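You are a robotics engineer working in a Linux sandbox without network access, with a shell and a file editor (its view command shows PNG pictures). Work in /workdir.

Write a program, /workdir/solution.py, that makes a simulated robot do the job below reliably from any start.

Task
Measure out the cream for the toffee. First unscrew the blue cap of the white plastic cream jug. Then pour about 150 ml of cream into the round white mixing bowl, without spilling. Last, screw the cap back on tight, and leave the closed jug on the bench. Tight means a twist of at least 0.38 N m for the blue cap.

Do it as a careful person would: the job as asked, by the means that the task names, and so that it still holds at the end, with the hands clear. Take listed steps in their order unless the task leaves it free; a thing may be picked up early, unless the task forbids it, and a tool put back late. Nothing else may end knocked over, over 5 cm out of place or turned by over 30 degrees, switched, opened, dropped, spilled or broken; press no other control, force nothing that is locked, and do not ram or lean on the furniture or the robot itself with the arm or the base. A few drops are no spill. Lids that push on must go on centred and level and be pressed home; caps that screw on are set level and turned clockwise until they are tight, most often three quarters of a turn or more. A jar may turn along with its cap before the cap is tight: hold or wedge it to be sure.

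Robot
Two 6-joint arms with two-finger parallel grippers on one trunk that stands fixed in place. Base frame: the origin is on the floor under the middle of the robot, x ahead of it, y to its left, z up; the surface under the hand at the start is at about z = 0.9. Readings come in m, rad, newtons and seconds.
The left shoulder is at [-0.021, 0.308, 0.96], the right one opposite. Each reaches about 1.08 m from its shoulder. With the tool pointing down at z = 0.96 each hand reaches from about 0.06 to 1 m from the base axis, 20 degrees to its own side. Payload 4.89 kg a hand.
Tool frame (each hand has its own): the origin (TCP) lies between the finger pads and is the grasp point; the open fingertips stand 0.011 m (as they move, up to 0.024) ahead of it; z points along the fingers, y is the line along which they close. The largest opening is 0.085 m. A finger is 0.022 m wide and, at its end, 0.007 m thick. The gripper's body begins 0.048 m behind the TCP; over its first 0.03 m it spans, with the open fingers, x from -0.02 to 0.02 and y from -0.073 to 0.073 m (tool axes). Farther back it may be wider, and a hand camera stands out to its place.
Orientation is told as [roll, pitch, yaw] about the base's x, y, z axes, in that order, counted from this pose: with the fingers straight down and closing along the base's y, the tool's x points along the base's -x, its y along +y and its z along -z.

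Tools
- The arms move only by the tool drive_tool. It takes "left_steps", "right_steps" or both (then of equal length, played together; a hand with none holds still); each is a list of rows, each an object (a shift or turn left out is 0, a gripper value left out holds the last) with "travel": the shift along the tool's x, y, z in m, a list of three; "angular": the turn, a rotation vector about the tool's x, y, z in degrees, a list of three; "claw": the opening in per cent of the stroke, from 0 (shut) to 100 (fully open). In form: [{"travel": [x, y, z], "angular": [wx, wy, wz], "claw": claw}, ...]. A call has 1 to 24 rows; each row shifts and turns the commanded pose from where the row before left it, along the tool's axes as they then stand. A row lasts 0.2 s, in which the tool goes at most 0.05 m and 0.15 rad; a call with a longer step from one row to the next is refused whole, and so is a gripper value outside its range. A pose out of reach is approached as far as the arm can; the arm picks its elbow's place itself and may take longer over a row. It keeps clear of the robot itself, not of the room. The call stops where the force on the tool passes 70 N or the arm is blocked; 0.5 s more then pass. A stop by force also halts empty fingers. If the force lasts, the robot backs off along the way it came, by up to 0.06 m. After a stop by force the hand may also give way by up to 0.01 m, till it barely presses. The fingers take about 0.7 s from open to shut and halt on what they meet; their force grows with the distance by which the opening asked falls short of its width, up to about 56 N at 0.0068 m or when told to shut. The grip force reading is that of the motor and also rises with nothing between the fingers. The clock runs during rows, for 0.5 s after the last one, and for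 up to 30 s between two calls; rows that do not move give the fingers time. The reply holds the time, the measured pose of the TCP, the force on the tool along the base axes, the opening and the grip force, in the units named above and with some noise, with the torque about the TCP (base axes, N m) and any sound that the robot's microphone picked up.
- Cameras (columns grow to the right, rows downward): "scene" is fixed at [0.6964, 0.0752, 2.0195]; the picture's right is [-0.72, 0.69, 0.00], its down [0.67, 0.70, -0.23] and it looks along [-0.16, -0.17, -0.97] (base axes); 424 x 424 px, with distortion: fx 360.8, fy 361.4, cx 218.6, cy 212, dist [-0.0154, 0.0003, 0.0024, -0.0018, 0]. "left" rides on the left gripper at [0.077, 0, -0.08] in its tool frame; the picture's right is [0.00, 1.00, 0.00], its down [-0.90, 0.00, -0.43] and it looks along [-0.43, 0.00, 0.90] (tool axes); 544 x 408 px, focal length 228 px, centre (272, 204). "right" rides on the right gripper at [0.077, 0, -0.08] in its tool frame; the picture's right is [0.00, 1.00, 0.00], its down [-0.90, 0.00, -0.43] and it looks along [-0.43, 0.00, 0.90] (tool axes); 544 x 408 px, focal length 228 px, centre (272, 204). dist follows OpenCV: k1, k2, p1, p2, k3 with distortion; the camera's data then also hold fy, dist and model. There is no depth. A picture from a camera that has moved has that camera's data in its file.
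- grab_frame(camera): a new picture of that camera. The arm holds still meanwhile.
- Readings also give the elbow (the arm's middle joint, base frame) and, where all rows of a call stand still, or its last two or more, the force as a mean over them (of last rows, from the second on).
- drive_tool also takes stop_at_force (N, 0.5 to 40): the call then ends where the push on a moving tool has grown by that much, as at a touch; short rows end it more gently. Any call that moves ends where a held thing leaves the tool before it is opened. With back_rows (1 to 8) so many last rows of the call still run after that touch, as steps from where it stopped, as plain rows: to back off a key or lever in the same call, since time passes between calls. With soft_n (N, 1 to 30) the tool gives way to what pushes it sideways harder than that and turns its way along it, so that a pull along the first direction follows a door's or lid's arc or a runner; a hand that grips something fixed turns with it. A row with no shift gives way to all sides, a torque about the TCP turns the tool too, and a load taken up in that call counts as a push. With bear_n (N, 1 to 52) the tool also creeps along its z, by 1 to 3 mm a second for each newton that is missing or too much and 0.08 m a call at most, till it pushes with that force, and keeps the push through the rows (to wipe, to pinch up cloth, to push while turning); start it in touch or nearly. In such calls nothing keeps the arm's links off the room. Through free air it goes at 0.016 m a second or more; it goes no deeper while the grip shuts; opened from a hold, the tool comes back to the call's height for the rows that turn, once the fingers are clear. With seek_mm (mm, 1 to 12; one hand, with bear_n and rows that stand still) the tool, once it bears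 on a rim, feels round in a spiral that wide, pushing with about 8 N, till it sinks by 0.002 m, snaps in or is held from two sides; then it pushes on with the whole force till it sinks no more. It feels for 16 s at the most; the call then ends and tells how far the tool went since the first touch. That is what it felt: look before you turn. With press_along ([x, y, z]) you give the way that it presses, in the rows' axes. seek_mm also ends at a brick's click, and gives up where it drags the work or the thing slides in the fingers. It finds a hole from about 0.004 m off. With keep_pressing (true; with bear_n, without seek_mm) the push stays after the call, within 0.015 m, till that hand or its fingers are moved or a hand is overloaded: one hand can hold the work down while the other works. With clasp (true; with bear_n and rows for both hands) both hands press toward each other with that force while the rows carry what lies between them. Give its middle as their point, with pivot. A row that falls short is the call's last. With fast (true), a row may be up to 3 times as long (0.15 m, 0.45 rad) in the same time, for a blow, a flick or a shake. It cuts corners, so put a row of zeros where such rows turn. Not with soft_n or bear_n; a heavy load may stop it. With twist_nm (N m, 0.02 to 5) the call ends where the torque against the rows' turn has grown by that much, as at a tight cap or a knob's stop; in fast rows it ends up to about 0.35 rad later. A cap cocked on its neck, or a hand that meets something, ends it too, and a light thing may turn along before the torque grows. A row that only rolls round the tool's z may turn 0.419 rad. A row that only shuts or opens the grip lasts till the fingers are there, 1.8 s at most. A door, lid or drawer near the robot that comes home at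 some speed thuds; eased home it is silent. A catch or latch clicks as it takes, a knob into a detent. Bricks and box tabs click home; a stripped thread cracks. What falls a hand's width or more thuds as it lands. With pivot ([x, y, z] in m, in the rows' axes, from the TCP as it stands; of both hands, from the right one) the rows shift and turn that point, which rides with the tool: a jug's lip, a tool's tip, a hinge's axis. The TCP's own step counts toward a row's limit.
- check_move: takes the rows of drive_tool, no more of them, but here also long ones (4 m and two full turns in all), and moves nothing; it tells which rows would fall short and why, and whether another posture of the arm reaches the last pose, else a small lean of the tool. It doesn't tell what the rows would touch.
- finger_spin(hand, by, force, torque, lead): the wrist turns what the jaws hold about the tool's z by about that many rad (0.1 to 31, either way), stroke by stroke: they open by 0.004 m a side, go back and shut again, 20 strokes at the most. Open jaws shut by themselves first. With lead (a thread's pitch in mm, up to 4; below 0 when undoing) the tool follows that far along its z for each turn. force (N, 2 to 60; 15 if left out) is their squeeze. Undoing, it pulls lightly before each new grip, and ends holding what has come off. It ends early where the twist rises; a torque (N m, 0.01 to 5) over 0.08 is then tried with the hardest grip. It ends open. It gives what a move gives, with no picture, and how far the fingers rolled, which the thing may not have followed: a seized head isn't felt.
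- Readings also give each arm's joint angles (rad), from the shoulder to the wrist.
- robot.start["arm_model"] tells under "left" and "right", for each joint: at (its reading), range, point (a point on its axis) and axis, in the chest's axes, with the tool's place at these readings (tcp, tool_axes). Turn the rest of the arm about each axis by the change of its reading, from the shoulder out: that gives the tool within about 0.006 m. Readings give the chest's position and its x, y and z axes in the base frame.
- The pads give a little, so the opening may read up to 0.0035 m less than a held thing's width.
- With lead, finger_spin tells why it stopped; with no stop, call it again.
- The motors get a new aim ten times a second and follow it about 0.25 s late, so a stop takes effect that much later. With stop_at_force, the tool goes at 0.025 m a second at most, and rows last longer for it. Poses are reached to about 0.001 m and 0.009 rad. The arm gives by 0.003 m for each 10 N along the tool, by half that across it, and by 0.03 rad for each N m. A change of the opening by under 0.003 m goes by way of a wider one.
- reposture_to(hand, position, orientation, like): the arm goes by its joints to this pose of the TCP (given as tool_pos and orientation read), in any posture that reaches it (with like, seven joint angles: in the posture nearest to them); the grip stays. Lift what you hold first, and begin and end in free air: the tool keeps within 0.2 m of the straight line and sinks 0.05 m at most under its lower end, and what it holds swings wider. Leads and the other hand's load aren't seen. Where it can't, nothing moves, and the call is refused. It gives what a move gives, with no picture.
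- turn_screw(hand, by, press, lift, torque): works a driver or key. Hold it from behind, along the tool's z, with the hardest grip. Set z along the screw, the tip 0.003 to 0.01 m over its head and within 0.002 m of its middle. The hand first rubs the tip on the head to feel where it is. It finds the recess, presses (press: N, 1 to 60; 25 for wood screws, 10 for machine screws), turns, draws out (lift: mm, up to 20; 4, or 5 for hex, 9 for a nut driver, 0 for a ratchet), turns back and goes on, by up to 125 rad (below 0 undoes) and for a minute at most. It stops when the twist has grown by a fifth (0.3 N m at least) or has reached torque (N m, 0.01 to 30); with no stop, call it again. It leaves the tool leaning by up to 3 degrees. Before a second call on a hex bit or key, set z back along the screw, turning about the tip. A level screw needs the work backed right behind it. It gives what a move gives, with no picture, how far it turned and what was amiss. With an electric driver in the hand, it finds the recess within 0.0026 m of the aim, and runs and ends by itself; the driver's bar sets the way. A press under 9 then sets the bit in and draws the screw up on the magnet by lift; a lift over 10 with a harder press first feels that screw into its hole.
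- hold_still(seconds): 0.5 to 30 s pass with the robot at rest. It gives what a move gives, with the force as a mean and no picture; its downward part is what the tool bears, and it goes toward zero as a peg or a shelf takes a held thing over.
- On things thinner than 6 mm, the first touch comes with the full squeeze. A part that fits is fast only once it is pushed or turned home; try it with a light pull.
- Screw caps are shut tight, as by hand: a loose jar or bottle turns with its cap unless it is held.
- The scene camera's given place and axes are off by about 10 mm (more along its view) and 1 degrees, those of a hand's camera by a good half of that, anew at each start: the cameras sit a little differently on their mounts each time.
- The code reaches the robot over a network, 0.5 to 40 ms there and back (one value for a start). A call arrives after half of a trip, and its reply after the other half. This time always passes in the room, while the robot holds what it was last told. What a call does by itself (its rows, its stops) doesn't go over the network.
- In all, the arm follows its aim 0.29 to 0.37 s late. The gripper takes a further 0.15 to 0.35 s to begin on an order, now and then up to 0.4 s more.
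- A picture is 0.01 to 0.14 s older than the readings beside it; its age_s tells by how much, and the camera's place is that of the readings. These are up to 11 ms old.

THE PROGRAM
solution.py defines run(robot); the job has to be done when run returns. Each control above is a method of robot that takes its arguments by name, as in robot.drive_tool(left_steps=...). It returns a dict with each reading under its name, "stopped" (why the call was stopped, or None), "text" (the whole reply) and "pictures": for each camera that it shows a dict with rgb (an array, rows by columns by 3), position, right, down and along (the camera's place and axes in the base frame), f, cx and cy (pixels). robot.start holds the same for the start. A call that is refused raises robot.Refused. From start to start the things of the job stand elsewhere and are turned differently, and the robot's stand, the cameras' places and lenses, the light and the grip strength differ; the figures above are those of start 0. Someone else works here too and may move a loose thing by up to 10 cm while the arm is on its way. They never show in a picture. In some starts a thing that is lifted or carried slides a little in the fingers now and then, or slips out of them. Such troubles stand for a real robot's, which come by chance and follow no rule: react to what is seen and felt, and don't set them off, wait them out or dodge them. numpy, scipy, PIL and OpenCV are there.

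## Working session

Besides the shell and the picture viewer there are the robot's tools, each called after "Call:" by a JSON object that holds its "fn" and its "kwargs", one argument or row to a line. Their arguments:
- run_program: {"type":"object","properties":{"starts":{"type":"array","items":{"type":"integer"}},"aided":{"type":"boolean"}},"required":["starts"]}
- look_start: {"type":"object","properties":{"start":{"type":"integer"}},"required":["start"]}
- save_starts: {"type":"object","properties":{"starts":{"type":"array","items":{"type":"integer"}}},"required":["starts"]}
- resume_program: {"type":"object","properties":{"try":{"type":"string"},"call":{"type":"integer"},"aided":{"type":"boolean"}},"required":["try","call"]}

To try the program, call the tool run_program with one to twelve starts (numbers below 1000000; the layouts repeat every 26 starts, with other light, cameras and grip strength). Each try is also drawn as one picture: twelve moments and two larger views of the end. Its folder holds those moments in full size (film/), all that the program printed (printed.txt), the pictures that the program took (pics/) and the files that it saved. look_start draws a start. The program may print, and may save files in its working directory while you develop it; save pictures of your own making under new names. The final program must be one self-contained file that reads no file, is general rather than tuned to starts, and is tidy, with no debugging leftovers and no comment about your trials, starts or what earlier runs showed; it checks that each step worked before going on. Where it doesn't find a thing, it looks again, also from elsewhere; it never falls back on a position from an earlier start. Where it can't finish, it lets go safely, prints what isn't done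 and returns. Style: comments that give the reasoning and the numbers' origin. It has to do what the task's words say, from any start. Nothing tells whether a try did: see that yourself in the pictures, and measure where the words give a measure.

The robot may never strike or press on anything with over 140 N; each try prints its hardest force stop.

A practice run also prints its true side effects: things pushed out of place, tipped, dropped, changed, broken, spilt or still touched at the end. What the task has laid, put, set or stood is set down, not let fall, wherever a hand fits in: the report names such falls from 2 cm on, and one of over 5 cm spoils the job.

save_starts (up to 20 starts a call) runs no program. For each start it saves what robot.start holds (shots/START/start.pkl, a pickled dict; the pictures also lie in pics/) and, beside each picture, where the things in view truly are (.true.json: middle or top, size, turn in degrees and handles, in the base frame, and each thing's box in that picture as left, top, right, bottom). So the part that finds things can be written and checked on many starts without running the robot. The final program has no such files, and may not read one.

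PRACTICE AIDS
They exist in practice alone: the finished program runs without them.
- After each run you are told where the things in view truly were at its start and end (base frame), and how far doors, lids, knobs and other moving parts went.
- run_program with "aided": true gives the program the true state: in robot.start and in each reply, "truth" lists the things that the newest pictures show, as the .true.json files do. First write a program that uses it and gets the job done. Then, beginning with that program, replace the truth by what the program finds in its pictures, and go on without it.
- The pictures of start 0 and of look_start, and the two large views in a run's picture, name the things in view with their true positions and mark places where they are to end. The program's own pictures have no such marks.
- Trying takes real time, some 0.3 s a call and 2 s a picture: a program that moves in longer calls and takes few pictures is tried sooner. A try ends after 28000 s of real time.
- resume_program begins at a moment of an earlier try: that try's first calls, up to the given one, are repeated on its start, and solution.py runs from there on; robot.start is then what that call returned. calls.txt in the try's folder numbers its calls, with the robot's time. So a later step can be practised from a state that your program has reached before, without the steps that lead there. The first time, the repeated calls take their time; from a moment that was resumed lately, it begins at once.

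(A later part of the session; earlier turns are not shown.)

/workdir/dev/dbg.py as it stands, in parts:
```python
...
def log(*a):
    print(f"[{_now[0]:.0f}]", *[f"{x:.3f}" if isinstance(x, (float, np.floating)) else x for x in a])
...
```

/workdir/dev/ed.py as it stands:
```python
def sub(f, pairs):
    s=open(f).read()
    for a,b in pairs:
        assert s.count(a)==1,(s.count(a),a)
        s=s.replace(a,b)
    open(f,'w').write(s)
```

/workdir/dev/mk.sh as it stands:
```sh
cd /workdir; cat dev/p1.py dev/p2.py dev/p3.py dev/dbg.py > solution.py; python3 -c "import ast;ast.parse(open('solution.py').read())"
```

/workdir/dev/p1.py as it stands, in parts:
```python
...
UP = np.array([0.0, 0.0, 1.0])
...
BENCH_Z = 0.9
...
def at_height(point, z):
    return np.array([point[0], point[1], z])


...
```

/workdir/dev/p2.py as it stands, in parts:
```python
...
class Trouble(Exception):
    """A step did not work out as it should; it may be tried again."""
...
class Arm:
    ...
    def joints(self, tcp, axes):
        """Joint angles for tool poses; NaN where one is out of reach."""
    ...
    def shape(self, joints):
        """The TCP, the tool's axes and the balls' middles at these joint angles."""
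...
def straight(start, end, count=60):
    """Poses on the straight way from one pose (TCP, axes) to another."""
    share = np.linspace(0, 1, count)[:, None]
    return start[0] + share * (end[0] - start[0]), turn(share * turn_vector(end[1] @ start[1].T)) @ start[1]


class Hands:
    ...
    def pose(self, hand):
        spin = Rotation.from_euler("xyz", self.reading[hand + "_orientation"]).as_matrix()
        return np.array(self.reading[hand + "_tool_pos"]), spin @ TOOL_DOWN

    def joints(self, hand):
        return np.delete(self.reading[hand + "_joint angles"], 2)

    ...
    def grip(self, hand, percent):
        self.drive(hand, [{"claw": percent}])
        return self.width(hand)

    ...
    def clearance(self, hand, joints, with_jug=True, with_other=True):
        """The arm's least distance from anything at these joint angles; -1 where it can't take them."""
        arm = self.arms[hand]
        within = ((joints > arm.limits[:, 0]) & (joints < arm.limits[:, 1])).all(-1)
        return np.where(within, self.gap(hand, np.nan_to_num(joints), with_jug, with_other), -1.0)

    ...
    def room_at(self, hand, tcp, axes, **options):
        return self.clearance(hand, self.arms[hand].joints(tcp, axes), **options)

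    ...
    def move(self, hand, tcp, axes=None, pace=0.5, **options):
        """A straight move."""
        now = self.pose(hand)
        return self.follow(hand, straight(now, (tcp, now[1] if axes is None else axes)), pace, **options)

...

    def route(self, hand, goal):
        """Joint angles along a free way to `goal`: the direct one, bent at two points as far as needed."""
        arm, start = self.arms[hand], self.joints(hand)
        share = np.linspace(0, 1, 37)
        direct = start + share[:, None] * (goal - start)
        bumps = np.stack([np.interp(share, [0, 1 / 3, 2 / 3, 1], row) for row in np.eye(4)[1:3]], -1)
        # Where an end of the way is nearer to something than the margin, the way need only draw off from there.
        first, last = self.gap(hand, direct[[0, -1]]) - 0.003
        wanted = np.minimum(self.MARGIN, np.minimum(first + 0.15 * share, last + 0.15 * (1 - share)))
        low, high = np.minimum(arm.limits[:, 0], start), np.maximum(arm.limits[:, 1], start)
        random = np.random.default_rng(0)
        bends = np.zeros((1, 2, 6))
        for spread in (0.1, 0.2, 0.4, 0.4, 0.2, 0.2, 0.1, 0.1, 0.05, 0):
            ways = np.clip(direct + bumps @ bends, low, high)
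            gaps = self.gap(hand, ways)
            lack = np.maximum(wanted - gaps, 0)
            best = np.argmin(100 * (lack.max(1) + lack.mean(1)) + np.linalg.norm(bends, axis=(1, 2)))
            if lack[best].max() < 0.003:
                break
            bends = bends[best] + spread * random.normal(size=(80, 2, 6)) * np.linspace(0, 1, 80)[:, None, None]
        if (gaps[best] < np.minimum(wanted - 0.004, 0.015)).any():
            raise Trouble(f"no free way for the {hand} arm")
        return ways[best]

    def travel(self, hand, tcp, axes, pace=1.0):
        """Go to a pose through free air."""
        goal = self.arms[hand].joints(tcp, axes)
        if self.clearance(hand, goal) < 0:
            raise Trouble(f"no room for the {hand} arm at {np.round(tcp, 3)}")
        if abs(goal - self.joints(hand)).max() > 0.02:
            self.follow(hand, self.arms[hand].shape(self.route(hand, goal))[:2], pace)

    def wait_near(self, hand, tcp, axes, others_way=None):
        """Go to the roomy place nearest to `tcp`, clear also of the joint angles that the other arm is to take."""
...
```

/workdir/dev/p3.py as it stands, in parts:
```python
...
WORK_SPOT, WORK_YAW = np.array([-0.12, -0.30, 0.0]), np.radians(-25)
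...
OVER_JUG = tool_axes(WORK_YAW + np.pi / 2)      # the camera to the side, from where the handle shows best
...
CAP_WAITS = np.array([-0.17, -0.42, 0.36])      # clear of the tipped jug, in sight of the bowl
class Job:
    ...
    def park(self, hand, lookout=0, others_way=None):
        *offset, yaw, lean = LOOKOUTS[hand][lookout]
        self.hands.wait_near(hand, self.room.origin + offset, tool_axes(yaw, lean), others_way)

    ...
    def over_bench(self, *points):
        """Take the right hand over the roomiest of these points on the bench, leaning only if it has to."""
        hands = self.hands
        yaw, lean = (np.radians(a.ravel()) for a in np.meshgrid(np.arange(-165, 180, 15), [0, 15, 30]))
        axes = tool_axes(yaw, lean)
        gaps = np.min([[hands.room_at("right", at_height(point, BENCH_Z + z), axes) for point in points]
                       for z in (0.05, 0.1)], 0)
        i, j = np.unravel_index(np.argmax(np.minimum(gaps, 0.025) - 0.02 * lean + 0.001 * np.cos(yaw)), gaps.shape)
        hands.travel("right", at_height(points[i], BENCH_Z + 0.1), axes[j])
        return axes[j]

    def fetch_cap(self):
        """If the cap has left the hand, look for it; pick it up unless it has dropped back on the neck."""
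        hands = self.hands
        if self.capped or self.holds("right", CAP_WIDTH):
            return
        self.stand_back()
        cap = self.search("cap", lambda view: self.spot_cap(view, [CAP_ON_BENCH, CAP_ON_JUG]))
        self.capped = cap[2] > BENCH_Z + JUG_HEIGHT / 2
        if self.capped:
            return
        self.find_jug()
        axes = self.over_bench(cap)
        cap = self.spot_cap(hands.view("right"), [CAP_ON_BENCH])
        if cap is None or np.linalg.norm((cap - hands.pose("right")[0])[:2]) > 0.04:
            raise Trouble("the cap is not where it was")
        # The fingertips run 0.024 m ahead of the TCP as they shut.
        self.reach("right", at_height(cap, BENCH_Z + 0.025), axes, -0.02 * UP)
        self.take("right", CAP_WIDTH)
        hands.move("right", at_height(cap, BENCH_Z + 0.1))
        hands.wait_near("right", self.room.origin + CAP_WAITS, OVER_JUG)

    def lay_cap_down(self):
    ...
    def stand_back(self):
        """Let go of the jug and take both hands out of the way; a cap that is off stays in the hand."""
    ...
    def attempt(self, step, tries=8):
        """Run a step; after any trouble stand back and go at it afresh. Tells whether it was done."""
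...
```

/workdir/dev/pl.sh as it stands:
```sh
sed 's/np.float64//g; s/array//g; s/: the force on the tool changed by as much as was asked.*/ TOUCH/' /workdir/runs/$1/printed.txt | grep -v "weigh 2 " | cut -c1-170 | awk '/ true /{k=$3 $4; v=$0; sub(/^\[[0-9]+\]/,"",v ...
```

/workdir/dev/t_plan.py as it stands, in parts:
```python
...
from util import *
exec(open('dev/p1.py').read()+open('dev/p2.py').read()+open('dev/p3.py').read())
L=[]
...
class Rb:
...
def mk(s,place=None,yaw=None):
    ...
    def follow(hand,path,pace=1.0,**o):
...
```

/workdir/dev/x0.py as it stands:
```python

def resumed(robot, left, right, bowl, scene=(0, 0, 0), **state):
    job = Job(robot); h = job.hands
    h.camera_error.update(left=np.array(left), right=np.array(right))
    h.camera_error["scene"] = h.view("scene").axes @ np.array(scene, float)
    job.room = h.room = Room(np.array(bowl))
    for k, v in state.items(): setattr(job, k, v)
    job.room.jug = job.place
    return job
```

```bash
cd /workdir; python3 - <<'E'
import sys; sys.path.insert(0,'dev')
from ed import sub
sub('dev/p3.py',[
('''        gaps = np.min([[hands.room_at("right", at_height(point, BENCH_Z + z), axes) for point in points]
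                       for z in (0.05, 0.1)], 0)
        i, j = np.unravel_index(np.argmax(np.minimum(gaps, 0.025) - 0.02 * lean + 0.001 * np.cos(yaw)), gaps.shape)
        hands.travel("right", at_height(points[i], BENCH_Z + 0.1), axes[j])
        return axes[j]
''','''        gaps = np.min([[hands.room_at("right", at_height(point, BENCH_Z + z), axes) for point in points]
                       for z in (0.05, 0.1)], 0)
        cost = 0.02 * lean - 0.001 * np.cos(yaw) - np.minimum(gaps, 0.025)
        for i, j in zip(*np.unravel_index(np.argsort(cost, None)[:6], cost.shape)):
            over = at_height(points[i], BENCH_Z + 0.1)
            for back in (0.2 * UP, 0.12 * UP, 0.1 * axes[j, :, 2], 0 * UP):     # beside the jug, come in straight
                way_in = straight((over + back, axes[j]), (over, axes[j]), 8)
                if hands.room_at("right", *way_in).min() > 0.005 and hands.route("right", over + back, axes[j]):
                    hands.travel("right", over + back, axes[j])
                    hands.move("right", over, axes[j])
                    return axes[j], over + back
        raise Trouble("the right hand can't get down to the bench")
'''),
('''        """Take the right hand over the roomiest of these points on the bench, leaning only if it has to."""
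''','''        """Take the right hand over the roomiest of these points on the bench; gives its axes and its way out."""
'''),
('''        axes = self.over_bench(cap)
''','''        axes, way_out = self.over_bench(cap)
'''),
('''        hands.move("right", at_height(cap, BENCH_Z + 0.1))
''','''        hands.move("right", at_height(cap, BENCH_Z + 0.1))
        hands.move("right", way_out)
'''),
])
sub('dev/p2.py',[
('''    def route(self, hand, goal):
        """Joint angles along a free way to `goal`: the direct one, bent at two points as far as needed."""
        arm, start = self.arms[hand], self.joints(hand)
''','''    def route(self, hand, tcp, axes):
        """Poses along a free way to a pose, or None: the joints' direct way, bent at two points as needed."""
        arm, start = self.arms[hand], self.joints(hand)
        goal = arm.joints(tcp, axes)
        if self.clearance(hand, goal) < 0:
            return None
'''),
('''        if (gaps[best] < np.minimum(wanted - 0.004, 0.015)).any():
            raise Trouble(f"no free way for the {hand} arm")
        return ways[best]
''','''        return None if (gaps[best] < np.minimum(wanted - 0.004, 0.015)).any() else arm.shape(ways[best])[:2]
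'''),
('''        goal = self.arms[hand].joints(tcp, axes)
        if self.clearance(hand, goal) < 0:
            raise Trouble(f"no room for the {hand} arm at {np.round(tcp, 3)}")
        if abs(goal - self.joints(hand)).max() > 0.02:
            self.follow(hand, self.arms[hand].shape(self.route(hand, goal))[:2], pace)
''','''        if abs(self.arms[hand].joints(tcp, axes) - self.joints(hand)).max() < 0.02:
            return
        way = self.route(hand, tcp, axes)
        if way is None:
            raise Trouble(f"no free way for the {hand} arm to {np.round(tcp, 3)}")
        self.follow(hand, way)
'''),
('''    def travel(self, hand, tcp, axes, pace=1.0):''','''    def travel(self, hand, tcp, axes):'''),
])
E
cat > dev/t9.py <<'E'
import sys; sys.path.insert(0,'/workdir/dev')
from t_plan import *
import t_plan
s=int(sys.argv[1])
for x in np.arange(0.12,-0.3,-0.08):
    row=''
    for y in np.arange(-0.16,-0.6,-0.06):
        J,H=mk(s,WORK_SPOT,WORK_YAW); J.park('left'); J.park('right'); H.mins.clear()
        try:
            a,o=J.over_bench(J.room.origin+[x,y,0]); r=f"{np.degrees(np.arccos(-a[2,2])):3.0f}"
            try:
                H.move('right',o); H.wait_near("right", J.room.origin + CAP_WAITS, OVER_JUG); r+=f"/{1000*min(H.mins)[0]:<3.0f}"
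            except Trouble: r+='/!  '
        except Trouble: r='  .    '
        row+=r
    print(f"{x:5.2f}",row,flush=True)
E
nproc; time python3 dev/t9.py 23
```

```text
2
 0.12  30/23  15/18  30/31  30/21  15/18  30/15   .      .    
 0.04  15/10   0/30  15/14   0/5    0/23  15/18  30/21   .    
-0.04  15/9   30/13   .      .     30/8   15/22  30/23   .    
-0.12   .      .      .      .      .     15/8   30/19   .    
-0.20   0/51  30/51   .      .     15/29  15/25  30/25   .    
-0.28   0/51   0/51   0/51   0/48   0/27  15/31  15/34  30/14 
real	1m50.625s
user	1m33.521s
sys	0m16.159s
```

```bash
cd /workdir; sed -i 's/\*way_in).min() > 0.005/*way_in).min() > 0.01/' dev/p3.py
cat > dev/x1.py <<'E'

def _run(robot):
    job = resumed(robot, [-0.0009, -0.0102, 0.0108], [-0.0051, 0.0021, -0.0021], [0.635, 0.178, 1.107], place=np.array([0.5149, -0.1235, 0.9]), yaw=np.radians(-22), screwed=False, tight_z=1.1425)
    log("=== loose cap")
    if not job.attempt(job.unscrew, 2): return
    log("=== lay down")
    job.stand_back()
    _, out = job.over_bench(job.room.origin + [-0.1, -0.5, 0])
    job.hands.move("right", job.hands.pose("right")[0] - 0.1 * UP, pace=0.1, stop_at_force=4)
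    job.hands.grip("right", 100)
    log("=== screw on")
    job.attempt(job.screw_on, 3)
    job.attempt(job.lay_cap_down, 2)
    job.stand_back()
E
cat dev/p1.py dev/p2.py dev/p3.py dev/dbg.py dev/x0.py dev/x1.py > solution.py
```

```text
(no output)
```

Call:
{"fn": "resume_program", "kwargs": {
  "try": "020_start23",
  "call": 71,
  "aided": true
}}

```text
start 23: the program ran to its end; ended at 339 s after 64 calls; force stops 0; side effects: cream jug/cap on the floor; picture: runs/024_start23/film.png
truly, at the start (base frame, m): cream jug middle [0.566, -0.24, 1.024], turned 163.0 degrees; white mixing bowl middle [0.642, 0.172, 1.042], turned 180.0 degrees; blue cap middle [0.576, -0.243, 1.144], turned 163.0 degrees; pin magnet middle [0.762, 0.102, 1.316], turned 0.0 degrees; bench scale tare key middle [0.5, 0.101, 0.939], slid to -0.0 (shut 0.0, open 0.002); bench scale power key middle [0.5, 0.241, 0.939], slid to -0.0 (shut 0.0, open 0.002); round cake tin middle [0.435, -0.612, 1.183], turned -140.0 degrees
truly, at the end (base frame, m): cream jug middle [0.525, -0.129, 1.024], turned -22.0 degrees; white mixing bowl middle [0.642, 0.172, 1.042], turned 180.0 degrees; pin magnet middle [0.762, 0.102, 1.316], turned 0.0 degrees; hob power key middle [0.487, 0.387, 0.964], slid to -0.0 (shut 0.0, open 0.002); bench scale power key middle [0.5, 0.241, 0.939], slid to -0.0 (shut 0.0, open 0.002); butter piece middle [0.619, 0.451, 1.059], turned -168.0 degrees; hob plus key middle [0.487, 0.435, 0.964], slid to -0.0 (shut 0.0, open 0.002); bench scale tare key middle [0.5, 0.101, 0.939], slid to -0.0 (shut 0.0, open 0.002); butter piece middle [0.68, 0.445, 1.063], turned -162.0 degrees; hob minus key middle [0.487, 0.473, 0.964], slid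 to -0.0 (shut 0.0, open 0.002); butter piece middle [0.61, 0.538, 1.066], turned -180.0 degrees; round cake tin middle [0.435, -0.612, 1.183], turned -140.0 degrees; bench scale middle [0.603, 0.172, 0.939], turned -90.0 degrees; butter piece middle [0.672, 0.503, 1.058], turned -166.0 degrees
truly, parts that move: bench scale tare key slides from 0 (shut) to 2 (open) mm: -0 at the start, -0 to -0 on the way, -0 at the end; bench scale power key slides from 0 (shut) to 2 (open) mm: -0 at the start, -0 to -0 on the way, -0 at the end; hob power key slides from 0 (shut) to 2 (open) mm: -0 at the start, -0 to -0 on the way, -0 at the end; hob plus key slides from 0 (shut) to 2 (open) mm: -0 at the start, -0 to -0 on the way, -0 at the end; hob minus key slides from 0 (shut) to 2 (open) mm: -0 at the start, -0 to -0 on the way, -0 at the end
rue cream jug [0.525, -0.129, 1.024] -22.000 0
[309] spot_cap []
[312]     true cream jug [0.525, -0.129, 1.024] -22.000 0
[312] spot_cap []
[312]     true cream jug [0.525, -0.129, 1.024] -22.000 0
[312] spot_cap []
[317]     true cream jug [0.525, -0.129, 1.024] -22.000 0
[317] spot_cap []
[317]     true cream jug [0.525, -0.129, 1.024] -22.000 0
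[317] spot_cap [(array([ 0.5028, -0.1176,  0.907 ]), np.float64(0.84)), (array([ 0.3884, -0.2217,  1.144 ]), np.float64(0.877)), (array([4.6925, 7.573 , 0.907 ]), np.float64(23.47)), (array([-0.8325, -0.536 ,  1.144 ]), np.float64(141.44))]
[319]     true cream jug [0.525, -0.129, 1.024] -22.000 0
[319] spot_cap []
[319]     true cream jug [0.525, -0.129, 1.024] -22.000 0
[319] spot_cap [(array([ 0.2888, -0.0569,  0.907 ]), np.float64(0.962)), (array([0.2823, 0.126 , 1.144 ]), np.float64(0.986))]
[322]     true cream jug [0.525, -0.129, 1.024] -22.000 0
[322] spot_cap []
[322]     true cream jug [0.525, -0.129, 1.024] -22.000 0
[322] spot_cap [(array([11.4639,  2.2271,  0.907 ]), np.float64(1.413)), (array([5.4016, 1.1507, 1.144 ]), np.float64(1.383))]
screw_on: the cap is not to be seen
[324]     true cream jug [0.525, -0.129, 1.024] -22.000 0
[324] spot_cap []
[324]     true cream jug [0.525, -0.129, 1.024] -22.000 0
[324] spot_cap []
[324]     true cream jug [0.525, -0.129, 1.024] -22.000 0
[324] spot_cap []
[326]     true cream jug [0.525, -0.129, 1.024] -22.000 0
[326] spot_cap []
[326]     true cream jug [0.525, -0.129, 1.024] -22.000 0
[326] spot_cap []
[332]     true cream jug [0.525, -0.129, 1.024] -22.000 0
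[332] spot_cap []
[332]     true cream jug [0.525, -0.129, 1.024] -22.000 0
[332] spot_cap [(array([ 0.5029, -0.1182,  0.907 ]), np.float64(0.861)), (array([ 0.3891, -0.2211,  1.144 ]), np.float64(0.906)), (array([3.6477, 7.754 , 0.907 ]), np.float64(36.443)), (array([-0.5834, -1.1491,  1.144 ]), np.float64(181.193))]
[334]     true cream jug [0.525, -0.129, 1.024] -22.000 0
[334] spot_cap []
[334]     true cream jug [0.525, -0.129, 1.024] -22.000 0
[334] spot_cap [(array([ 0.3027, -0.0633,  0.907 ]), np.float64(0.943)), (array([0.2779, 0.0809, 1.144 ]), np.float64(0.965))]
[336]     true cream jug [0.525, -0.129, 1.024] -22.000 0
[336] spot_cap []
[336]     true cream jug [0.525, -0.129, 1.024] -22.000 0
[336] spot_cap [(array([14.6125,  2.7852,  0.907 ]), np.float64(1.562)), (array([6.7623, 1.4006, 1.144 ]), np.float64(1.531))]
screw_on: the cap is not to be seen
[339] END real 294.095 cpu 69.320
```

```bash
cd /workdir; sh dev/pl.sh 024_start23 | head -14;  cut -c1-720 runs/024*/trace.txt | sed "s/('l', [^)]*)//" | sed -n 11,30p | cut -c1-290
```

```text
[0]     true cream jug [0.525, -0.129, 1.024] -23.000 0
[0]     true blue cap [0.515, -0.124, 1.147] 167.000 0
[0] === loose cap
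[220] === lay down
[244]   STOP drive_tool stopped in row 10 (right hand) TOUCH
[245] === screw on
[252]     true cream jug [0.525, -0.129, 1.024] -22.000 0
[252] spot_cap [(([ 0.5348, -0.3255,  0.907 ]), (0.016)), (([ 0.5476, -0.2786,  1.144 ]), (0.316))]
[252] spot_jug [ 0.501 -0.114  0.9  ] -0.349 0.647 [0.393  0.4036 0.4041 0.415  0.6474]
[290]     true blue cap [0.548, -0.338, 0.907] 56.000 0
[290] spot_cap [(([ 0.5475, -0.3362,  0.907 ]), (0.008))]
[299]   STOP drive_tool stopped in row 4 (right hand): the held thing left the tool; the commanded pose is now the measured one 
screw_on: stopped in row 4 (right hand): the held thing left the tool; the commanded pose is now the measured one
[309] spot_cap []
235.1 drive_tool {'right_steps': 12}  ('r', [0.5346, -0.3235, 1.1984], [-0.002, -0.526, -0.785], [-0.1, 0.3, -0.9], [-0.03, -0.01, -0.01], 0.0419)  []
237.9 drive_tool {'right_steps': 11}  ('r', [0.5363, -0.323, 1.005], [-0.002, -0.525, -0.784], [0.0, 0.4, 0.3], [-0.02, -0.02, -0.04], 0.0419)  []
241.3 drive_tool {'right_steps': 14, 'stop_at_force': 4}  ('r', [0.5376, -0.3223, 0.9534], [-0.002, -0.525, -0.784], [0.2, 0.1, 0.0], [-0.02, 0.0, 0.0], 0.0419)  []
243.9 drive_tool {'right_steps': 14, 'stop_at_force': 4}  ('r', [0.5373, -0.3229, 0.9251], [-0.002, -0.525, -0.784], [0.9, 1.5, 1.3], [0.01, 0.01, 0.0], 0.0419) stopped in row 10 (right hand): the force on the tool changed by as much as was asked; the commanded pose now lies on the row's l
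245.2 drive_tool {'right_steps': 1}  ('r', [0.5368, -0.3237, 0.9248], [-0.002, -0.525, -0.784], [0.01, 0.07, -0.09], [0.0, 0.03, 0.04], 0.085)  []
248.9 drive_tool {'right_steps': 15}  ('r', [0.5338, -0.3234, 1.2023], [-0.002, -0.525, -0.784], [0.5, 0.1, -0.4], [-0.05, 0.01, -0.02], 0.085)  []
252.3 drive_tool {'right_steps': 10}  ('r', [0.3068, -0.2199, 1.3182], [-0.002, -0.304, -0.005], [0.9, -0.3, -0.4], [-0.05, 0.02, -0.01], 0.085)  []
287.2 drive_tool {'right_steps': 20}  ('r', [0.5352, -0.3278, 1.1992], [-0.005, -0.522, -2.089], [-0.7, -0.7, 0.0], [-0.01, 0.01, -0.02], 0.085)  []
290.1 drive_tool {'right_steps': 11}  ('r', [0.5368, -0.3249, 1.0001], [0.003, -0.525, -2.094], [1.0, 0.9, -0.7], [0.01, 0.01, -0.01], 0.085)  []
291.6 drive_tool {'right_steps': 4}  ('r', [0.5464, -0.3354, 0.9449], [-0.002, -0.52, -2.093], [-0.2, -0.2, 0.0], [0.01, -0.02, -0.01], 0.085)  []
293.0 drive_tool {'right_steps': 2, 'stop_at_force': 3}  ('r', [0.5471, -0.3368, 0.9242], [-0.002, -0.529, -2.094], [-0.5, 0.6, -0.3], [0.02, 0.03, -0.02], 0.085)  []
294.0 drive_tool {'right_steps': 2}  ('r', [0.5483, -0.3368, 0.9252], [-0.002, -0.52, -2.093], [-0.3, 0.2, 0.1], [-0.03, -0.02, 0.01], 0.085)  []
296.1 drive_tool {'right_steps': 1}  ('r', [0.5484, -0.3367, 0.9251], [-0.002, -0.52, -2.093], [-0.01, 0.08, 0.01], [0.03, 0.0, 0.02], 0.0431)  []
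297.7 drive_tool {'right_steps': 5}  ('r', [0.5461, -0.3338, 1.0024], [-0.002, -0.518, -2.094], [0.5, 0.0, -0.4], [-0.01, 0.01, -0.04], 0.0423)  []
298.9 drive_tool {'right_steps': 11}  ('r', [0.5449, -0.3354, 1.0233], [-0.003, -0.522, -2.094], [-0.1, 0.1, -0.2], [0.04, 0.04, -0.04], 0.0) stopped in row 4 (right hand): the held thing left the tool; the commanded pose is now the measured one ['heard: thud']
300.7 drive_tool {'right_steps': 1}  ('r', [0.5443, -0.3346, 1.024], [-0.001, -0.52, -2.094], [0.03, -0.01, -0.02], [0.0, -0.02, 0.02], 0.0851)  []
303.3 drive_tool {'right_steps': 10}  ('r', [0.5436, -0.3329, 1.201], [0.0, -0.518, -2.094], [0.3, -0.5, -0.5], [0.03, -0.03, -0.01], 0.0851)  []
309.0 drive_tool {'right_steps': 21}  ('r', [0.3061, -0.225, 1.3214], [0.003, -0.304, 0.004], [0.0, -0.6, -0.7], [-0.04, 0.02, 0.01], 0.0851)  []
311.5 drive_tool {'right_steps': 7}  ('r', [0.4866, -0.1197, 1.3471], [0.0, 0.005, 0.497], [-0.5, -0.3, 0.2], [0.01, 0.0, 0.01], 0.0851)  []
316.7 drive_tool {'right_steps': 18}  ('r', [0.4038, -0.2711, 1.2517], [-0.003, -0.703, 0.307], [-0.4, 0.5, 0.5], [-0.02, -0.04, -0.02], 0.0851)  []
```

View /workdir/runs/024_start23/film.png

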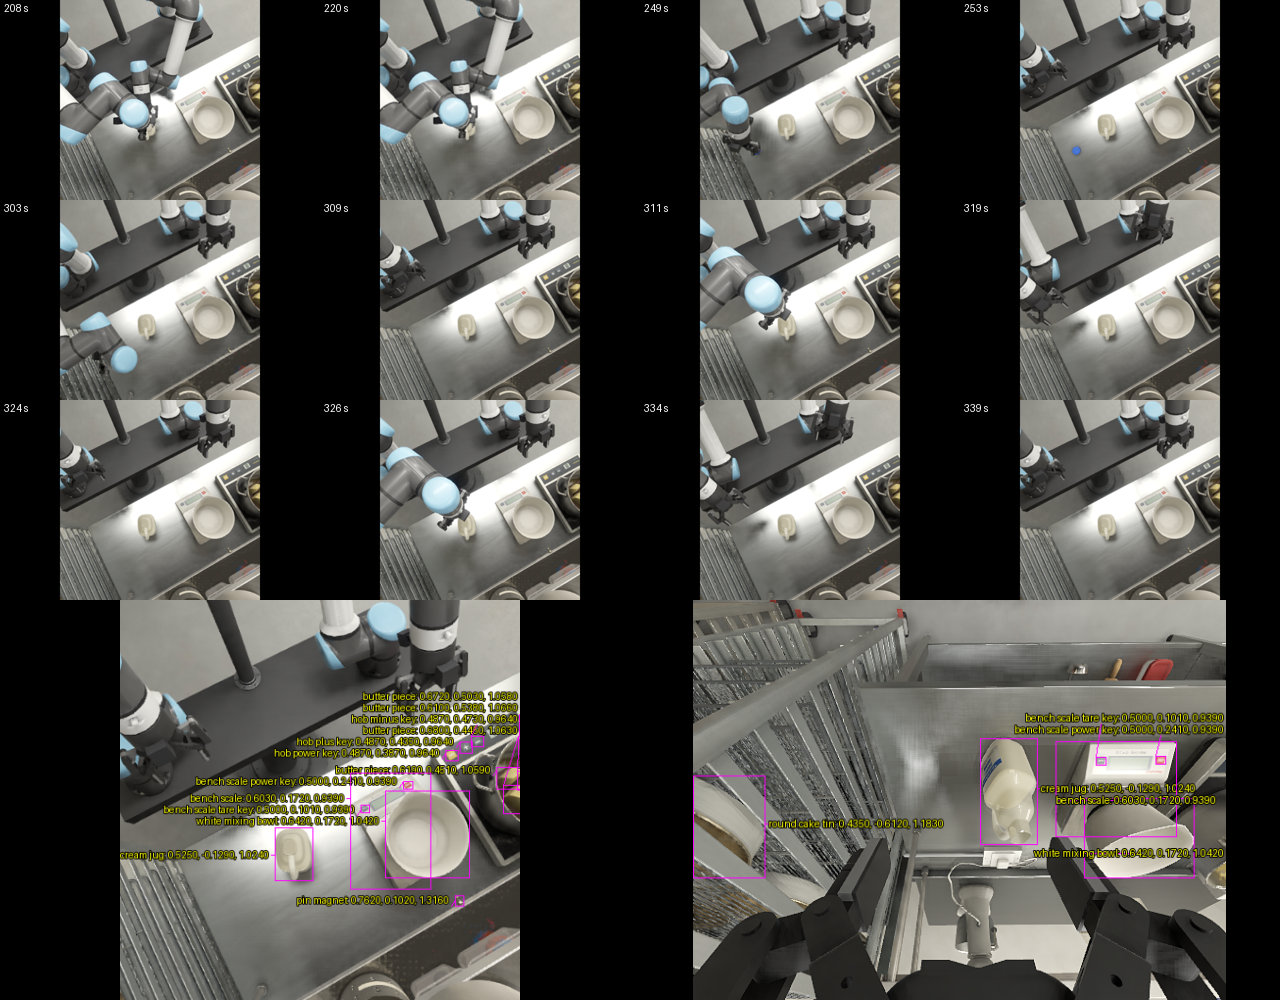

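```bash
cd /workdir; sh dev/mk.sh; python3 dev/t_plan.py true 2>&1 | cut -c1-60 | grep -c " ok "
```

```text
26
```

Call:
{"fn": "run_program", "kwargs": {
  "starts": [2003,2004,2020]
}}

```text
start 2003: the program ran to its end; ended at 303 s after 117 calls; force stops 0; side effects: none; picture: runs/025_start2003/film.png
truly, at the start (base frame, m): cream jug middle [0.423, -0.238, 1.024], turned -156.0 degrees; white mixing bowl middle [0.642, 0.072, 1.042], turned 180.0 degrees; blue cap middle [0.433, -0.234, 1.144], turned -156.0 degrees; pin magnet middle [0.762, 0.002, 1.316], turned 0.0 degrees; bench scale tare key middle [0.5, 0.001, 0.939], slid to -0.0 (shut 0.0, open 0.002); bench scale power key middle [0.5, 0.141, 0.939], slid to -0.0 (shut 0.0, open 0.002); round cake tin middle [0.434, -0.712, 1.183], turned -140.0 degrees; bench scale middle [0.603, 0.072, 0.939], turned -90.0 degrees; hob power key middle [0.487, 0.287, 0.964], slid to -0.0 (shut 0.0, open 0.002)
truly, at the end (base frame, m): cream jug middle [0.523, -0.235, 1.024], turned -28.0 degrees; white mixing bowl middle [0.642, 0.072, 1.042], turned 180.0 degrees; blue cap middle [0.513, -0.23, 1.144], turned 62.0 degrees; pin magnet middle [0.762, 0.002, 1.316], turned 0.0 degrees; hob power key middle [0.487, 0.287, 0.964], slid to -0.0 (shut 0.0, open 0.002); bench scale power key middle [0.5, 0.141, 0.939], slid to -0.0 (shut 0.0, open 0.002); butter piece middle [0.619, 0.351, 1.059], turned -168.0 degrees; hob plus key middle [0.487, 0.335, 0.964], slid to -0.0 (shut 0.0, open 0.002); bench scale tare key middle [0.5, 0.001, 0.939], slid to -0.0 (shut 0.0, open 0.002); butter piece middle [0.68, 0.345, 1.063], turned -162.0 degrees; hob minus key middle [0.487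, 0.373, 0.964], slid to -0.0 (shut 0.0, open 0.002); round cake tin middle [0.434, -0.712, 1.183], turned -140.0 degrees; butter piece middle [0.61, 0.438, 1.066], turned 180.0 degrees; bench scale middle [0.603, 0.072, 0.939], turned -90.0 degrees
truly, parts that move: bench scale tare key slides from 0 (shut) to 2 (open) mm: -0 at the start, -0 to -0 on the way, -0 at the end; bench scale power key slides from 0 (shut) to 2 (open) mm: -0 at the start, -0 to -0 on the way, -0 at the end; hob power key slides from 0 (shut) to 2 (open) mm: -0 at the start, -0 to -0 on the way, -0 at the end; hob plus key slides from 0 (shut) to 2 (open) mm: -0 at the start, -0 to -0 on the way, -0 at the end; hob minus key slides from 0 (shut) to 2 (open) mm: -0 at the start, -0 to -0 on the way, -0 at the end
4] lag 8.704 10.367
[166] weigh 2 23.664 est 15.742 13.011 surplus [-64.8084  41.2969] lag 8.670 10.362
[169] weigh 2 44.447 est 46.752 8.028 surplus [22.2979 50.4433] lag 8.310 10.366
[172] weigh 2 58.744 est 59.398 6.833 surplus [14.3764 41.1692] lag 8.206 10.366
[175] weigh 2 59.668 est 68.566 6.904 surplus [12.3301 37.2927] lag 8.100 10.365
[179] weigh 2 107.750 est 98.099 8.712 surplus [21.7236 50.7429] lag 8.280 10.367
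[181] weigh 2 106.747 est 108.128 6.657 surplus [13.8973 40.0818] lag 8.402 10.367
[185] weigh 2 78.909 est 100.421 9.348 surplus [-0.6629 14.3067] lag 6.907 10.364
[188] weigh 2 124.919 est 127.321 6.838 surplus [22.1563 39.8694] lag 6.713 10.365
[190] weigh 2 142.261 est 140.998 6.259 surplus [13.3965 30.0672] lag 6.640 10.366
[193] weigh 2 125.977 est 140.515 6.100 surplus [ 5.4815 16.8392] lag 6.343 10.366
[196] weigh 2 160.697 est 151.170 6.457 surplus [ 5.288 19.339] lag 7.226 10.366
[212] weigh 15 159.808 est 157.808 3.528 surplus [-202.6427 -180.7695] lag 8.571 10.368
[224] set_down 8.748 [-1.3646  1.501   0.    ]
[228]   STOP drive_tool stopped in row 14 (left hand): the force on the tool changed by as much as was asked; the commanded pose now l 
[233] check_jug [ 0.5137 -0.2333  0.9   ] [ 0.5152 -0.2308  0.9   ] -26.000 0.684 was [ 0.5137 -0.2333  0.9   ] -29.000
[236] check_jug [ 0.5152 -0.2308  0.9   ] [ 0.5157 -0.2308  0.9   ] -27.000 0.693 was [ 0.5152 -0.2308  0.9   ] -26.000
[244] check_jug [ 0.5157 -0.2308  0.9   ] [ 0.5142 -0.2308  0.9   ] -26.000 0.600 was [ 0.5157 -0.2308  0.9   ] -27.000
[244] measure_cap [ 0.5132 -0.2351  1.2184] [-0.0282 -0.0445  0.    ] 0.008
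[249]   STOP drive_tool stopped in row 16 (right hand): the force on the tool changed by as much as was asked; the commanded pose now  
[249] touch [-0.0008 -0.0003 -0.0021]
[253] spot_cap [(array([ 0.5144, -0.2298,  1.1442]), np.float64(0.017))]
[253] check_jug [ 0.5144 -0.2298  1.1442] [ 0.5149 -0.2293  0.9   ] -28.000 0.611 was [ 0.5142 -0.2308  0.9   ] -26.000
[253] measure_cap [ 0.5145 -0.2303  1.145 ] [0. 0. 0.] 0.015
[253] HIGH 3.161
[286]   STOP finger_spin the twist at the wrist rose to the torque asked for 4.485
[292] spot_cap [(array([ 0.5134, -0.231 ,  1.1437]), np.float64(0.022))]
[292] check_jug [ 0.5134 -0.231   1.1437] [ 0.5139 -0.2305  0.9   ] -27.000 0.616 was [ 0.5144 -0.2298  0.9   ] -28.000
[292] measure_cap [ 0.5137 -0.23    1.1418] [0. 0. 0.] 0.017
[292] HIGH 0.002
Poured 158 ml of cream, by weight.
[303] END real 1097.064 cpu 14.795

start 2004: the program ran to its end; ended at 332 s after 135 calls; force stops 0; side effects: none; picture: runs/025_start2004/film.png
truly, at the start (base frame, m): cream jug middle [0.718, -0.315, 1.024], turned 178.0 degrees; white mixing bowl middle [0.642, 0.072, 1.042], turned 180.0 degrees; pin magnet middle [0.762, 0.002, 1.316], turned 0.0 degrees; bench scale tare key middle [0.5, 0.001, 0.939], slid to -0.0 (shut 0.0, open 0.002); bench scale power key middle [0.5, 0.141, 0.939], slid to -0.0 (shut 0.0, open 0.002); round cake tin middle [0.435, -0.712, 1.183], turned -140.0 degrees; hob power key middle [0.487, 0.287, 0.964], slid to -0.0 (shut 0.0, open 0.002); blue cap middle [0.729, -0.315, 1.144], turned 177.0 degrees; bench scale middle [0.603, 0.072, 0.939], turned -90.0 degrees
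truly, at the end (base frame, m): cream jug middle [0.529, -0.226, 1.024], turned -21.0 degrees; white mixing bowl middle [0.642, 0.072, 1.042], turned -180.0 degrees; blue cap middle [0.519, -0.222, 1.144], turned 70.0 degrees; pin magnet middle [0.762, 0.002, 1.316], turned 0.0 degrees; hob power key middle [0.487, 0.287, 0.964], slid to -0.0 (shut 0.0, open 0.002); bench scale power key middle [0.5, 0.141, 0.939], slid to -0.0 (shut 0.0, open 0.002); butter piece middle [0.619, 0.351, 1.059], turned -168.0 degrees; hob plus key middle [0.487, 0.335, 0.964], slid to -0.0 (shut 0.0, open 0.002); bench scale tare key middle [0.5, 0.001, 0.939], slid to -0.0 (shut 0.0, open 0.002); butter piece middle [0.68, 0.345, 1.063], turned -162.0 degrees; hob minus key middle [0.487, 0.373, 0.964], slid to -0.0 (shut 0.0, open 0.002); round cake tin middle [0.435, -0.712, 1.183], turned -140.0 degrees; butter piece middle [0.61, 0.438, 1.066], turned -180.0 degrees; bench scale middle [0.603, 0.072, 0.939], turned -90.0 degrees; butter piece middle [0.672, 0.403, 1.058], turned -166.0 degrees
truly, parts that move: bench scale tare key slides from 0 (shut) to 2 (open) mm: -0 at the start, -0 to -0 on the way, -0 at the end; bench scale power key slides from 0 (shut) to 2 (open) mm: -0 at the start, -0 to -0 on the way, -0 at the end; hob power key slides from 0 (shut) to 2 (open) mm: -0 at the start, -0 to -0 on the way, -0 at the end; hob plus key slides from 0 (shut) to 2 (open) mm: -0 at the start, -0 to -0 on the way, -0 at the end; hob minus key slides from 0 (shut) to 2 (open) mm: -0 at the start, -0 to -0 on the way, -0 at the end
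58] lag 8.618 10.296
[193] weigh 2 25.652 est 21.089 13.312 surplus [17.648 45.971] lag 8.362 10.292
[196] weigh 2 71.029 est 65.998 8.611 surplus [25.1043 46.1744] lag 6.789 10.297
[200] weigh 2 74.036 est 80.096 7.059 surplus [15.971  34.1496] lag 6.745 10.296
[203] weigh 2 86.266 est 94.485 6.864 surplus [17.129  33.8631] lag 6.692 10.296
[207] weigh 2 114.801 est 116.728 6.725 surplus [20.2459 38.5123] lag 6.775 10.296
[209] weigh 2 111.755 est 121.021 6.360 surplus [10.6638 23.4476] lag 6.566 10.296
[212] weigh 2 143.337 est 140.064 6.446 surplus [15.7658 30.8299] lag 6.838 10.296
[215] weigh 2 118.887 est 136.014 6.462 surplus [ 5.2547 13.4009] lag 6.112 10.296
[218] weigh 2 138.258 est 142.899 6.752 surplus [ 6.0507 14.2308] lag 5.955 10.296
[221] weigh 2 142.336 est 145.239 6.353 surplus [3.1059 8.9796] lag 5.854 10.296
[223] weigh 2 169.837 est 157.281 7.640 surplus [ 4.1497 10.5894] lag 6.453 10.296
[240] weigh 15 159.654 est 158.886 3.376 surplus [-210.141  -196.2223] lag 6.753 10.296
[251] set_down 8.668 [-1.928   0.1377  0.    ]
[255]   STOP drive_tool stopped in row 13 (left hand): the force on the tool changed by as much as was asked; the commanded pose now l 
[261] check_jug [ 0.519  -0.2266  0.9   ] [ 0.521  -0.2226  0.9   ] -21.000 0.708 was [ 0.519  -0.2266  0.9   ] -19.000
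[264] check_jug [ 0.521  -0.2226  0.9   ] [ 0.521  -0.2226  0.9   ] -21.000 0.700 was [ 0.521  -0.2226  0.9   ] -21.000
[273] check_jug [ 0.521  -0.2226  0.9   ] [ 0.5215 -0.2221  0.9   ] -20.000 0.589 was [ 0.521  -0.2226  0.9   ] -21.000
[273] measure_cap [ 0.5195 -0.2253  1.2193] [-0.0078 -0.0313  0.    ] 0.006
[280]   STOP drive_tool stopped in row 17 (right hand): the force on the tool changed by as much as was asked; the commanded pose now  
[280] touch [-0.0018 -0.0003 -0.0016]
[283] spot_cap [(array([ 0.521 , -0.2211,  1.1443]), np.float64(0.023))]
[283] check_jug [ 0.521  -0.2211  1.1443] [ 0.5215 -0.2221  0.9   ] -20.000 0.559 was [ 0.5215 -0.2221  0.9   ] -20.000
[283] measure_cap [ 0.5205 -0.2222  1.1467] [0. 0. 0.] 0.015
[283] HIGH 3.181
[316]   STOP finger_spin the twist at the wrist rose to the torque asked for 4.520
[321] spot_cap [(array([ 0.5196, -0.2222,  1.1439]), np.float64(0.016))]
[321] check_jug [ 0.5196 -0.2222  1.1439] [ 0.5206 -0.2212  0.9   ] -21.000 0.594 was [ 0.521  -0.2211  0.9   ] -20.000
[321] measure_cap [ 0.5197 -0.2218  1.143 ] [0. 0. 0.] 0.015
[321] HIGH -0.465
Poured 159 ml of cream, by weight.
[332] END real 1178.697 cpu 15.991

start 2020: the program ran to its end; ended at 298 s after 120 calls; force stops 0; side effects: none; picture: runs/025_start2020/film.png
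truly, at the start (base frame, m): cream jug middle [0.496, -0.304, 1.024], turned 10.0 degrees; white mixing bowl middle [0.692, 0.072, 1.042], turned 180.0 degrees; blue cap middle [0.485, -0.306, 1.144], turned 10.0 degrees; bench scale tare key middle [0.55, 0.001, 0.939], slid to -0.0 (shut 0.0, open 0.002); bench scale power key middle [0.55, 0.141, 0.939], slid to -0.0 (shut 0.0, open 0.002); pin magnet middle [0.812, 0.002, 1.316], turned 0.0 degrees; round cake tin middle [0.485, -0.712, 1.183], turned -140.0 degrees
truly, at the end (base frame, m): cream jug middle [0.583, -0.229, 1.024], turned -23.0 degrees; white mixing bowl middle [0.692, 0.072, 1.042], turned 180.0 degrees; blue cap middle [0.573, -0.224, 1.144], turned 22.0 degrees; pin magnet middle [0.812, 0.002, 1.316], turned 0.0 degrees; hob power key middle [0.537, 0.287, 0.964], slid to -0.0 (shut 0.0, open 0.002); bench scale power key middle [0.55, 0.141, 0.939], slid to -0.0 (shut 0.0, open 0.002); butter piece middle [0.669, 0.351, 1.059], turned -168.0 degrees; hob plus key middle [0.537, 0.335, 0.964], slid to -0.0 (shut 0.0, open 0.002); bench scale tare key middle [0.55, 0.001, 0.939], slid to -0.0 (shut 0.0, open 0.002); butter piece middle [0.73, 0.345, 1.063], turned -162.0 degrees; round cake tin middle [0.485, -0.712, 1.183], turned -140.0 degrees; hob minus key middle [0.537, 0.373, 0.964], slid to -0.0 (shut 0.0, open 0.002); butter piece middle [0.66, 0.438, 1.066], turned -180.0 degrees; bench scale middle [0.653, 0.072, 0.939], turned -90.0 degrees; butter piece middle [0.722, 0.403, 1.058], turned -166.0 degrees
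truly, parts that move: bench scale tare key slides from 0 (shut) to 2 (open) mm: -0 at the start, -0 to -0 on the way, -0 at the end; bench scale power key slides from 0 (shut) to 2 (open) mm: -0 at the start, -0 to -0 on the way, -0 at the end; hob power key slides from 0 (shut) to 2 (open) mm: -0 at the start, -0 to -0 on the way, -0 at the end; hob plus key slides from 0 (shut) to 2 (open) mm: -0 at the start, -0 to -0 on the way, -0 at the end; hob minus key slides from 0 (shut) to 2 (open) mm: -0 at the start, -0 to -0 on the way, -0 at the end
 10.378
[156] weigh 2 -2.786 est 0.878 3.794 surplus [-528.7751 -140.7447] lag 8.477 10.363
[159] weigh 2 3.130 est 0.707 3.160 surplus [-491.8398 -121.733 ] lag 8.479 10.361
[163] weigh 2 -14.466 est 0.122 0.970 surplus [-460.9972 -129.0644] lag 8.516 10.368
[166] weigh 2 17.534 est 6.841 10.101 surplus [-336.9936   20.9938] lag 8.227 10.362
[169] weigh 2 -16.574 est 0.141 1.047 surplus [-401.1962 -111.5051] lag 8.627 10.367
[173] weigh 2 12.526 est 3.632 7.326 surplus [-324.8268    2.815 ] lag 8.547 10.363
[176] weigh 2 69.248 est 66.776 7.793 surplus [35.4448 50.4069] lag 5.358 10.369
[179] weigh 2 92.721 est 90.678 7.301 surplus [18.9716 31.7071] lag 5.054 10.370
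[182] weigh 2 94.750 est 107.730 6.462 surplus [16.2091 29.7309] lag 5.104 10.369
[185] weigh 2 106.015 est 119.921 7.469 surplus [12.851  22.9054] lag 4.856 10.370
[189] weigh 2 154.917 est 149.720 6.801 surplus [16.6298 27.7657] lag 5.146 10.370
[205] weigh 15 162.147 est 159.605 3.168 surplus [-193.897  -174.7577] lag 5.353 10.371
[216] set_down 8.825 [-2.2994 -0.1353  0.    ]
[221]   STOP drive_tool stopped in row 13 (left hand): the force on the tool changed by as much as was asked; the commanded pose now l 
[226] check_jug [ 0.5719 -0.2285  0.9   ] [ 0.5739 -0.226   0.9   ] -24.000 0.663 was [ 0.5719 -0.2285  0.9   ] -23.000
[229] check_jug [ 0.5739 -0.226   0.9   ] [ 0.5739 -0.226   0.9   ] -23.000 0.672 was [ 0.5739 -0.226   0.9   ] -24.000
[238] check_jug [ 0.5739 -0.226   0.9   ] [ 0.5749 -0.225   0.9   ] -24.000 0.592 was [ 0.5739 -0.226   0.9   ] -23.000
[238] measure_cap [ 0.5727 -0.2303  1.2211] [-0.0032 -0.0302  0.    ] 0.007
[244]   STOP drive_tool stopped in row 16 (right hand): the force on the tool changed by as much as was asked; the commanded pose now  
[244] touch [-0.0006 -0.0001 -0.0008]
[248] spot_cap [(array([ 0.5747, -0.2233,  1.1442]), np.float64(0.019))]
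[248] check_jug [ 0.5747 -0.2233  1.1442] [ 0.5757 -0.2223  0.9   ] -24.000 0.582 was [ 0.5749 -0.225   0.9   ] -24.000
[248] measure_cap [ 0.5745 -0.224   1.146 ] [0. 0. 0.] 0.015
[248] HIGH 3.237
[281]   STOP finger_spin the twist at the wrist rose to the torque asked for 5.393
[288] spot_cap [(array([ 0.5745, -0.2245,  1.1439]), np.float64(0.016))]
[288] check_jug [ 0.5745 -0.2245  1.1439] [ 0.575  -0.2225  0.9   ] -24.000 0.571 was [ 0.5747 -0.2233  0.9   ] -24.000
[288] measure_cap [ 0.5742 -0.2237  1.1423] [0. 0. 0.] 0.016
[288] HIGH -0.479
Poured 160 ml of cream, by weight.
[298] END real 967.070 cpu 13.994
```

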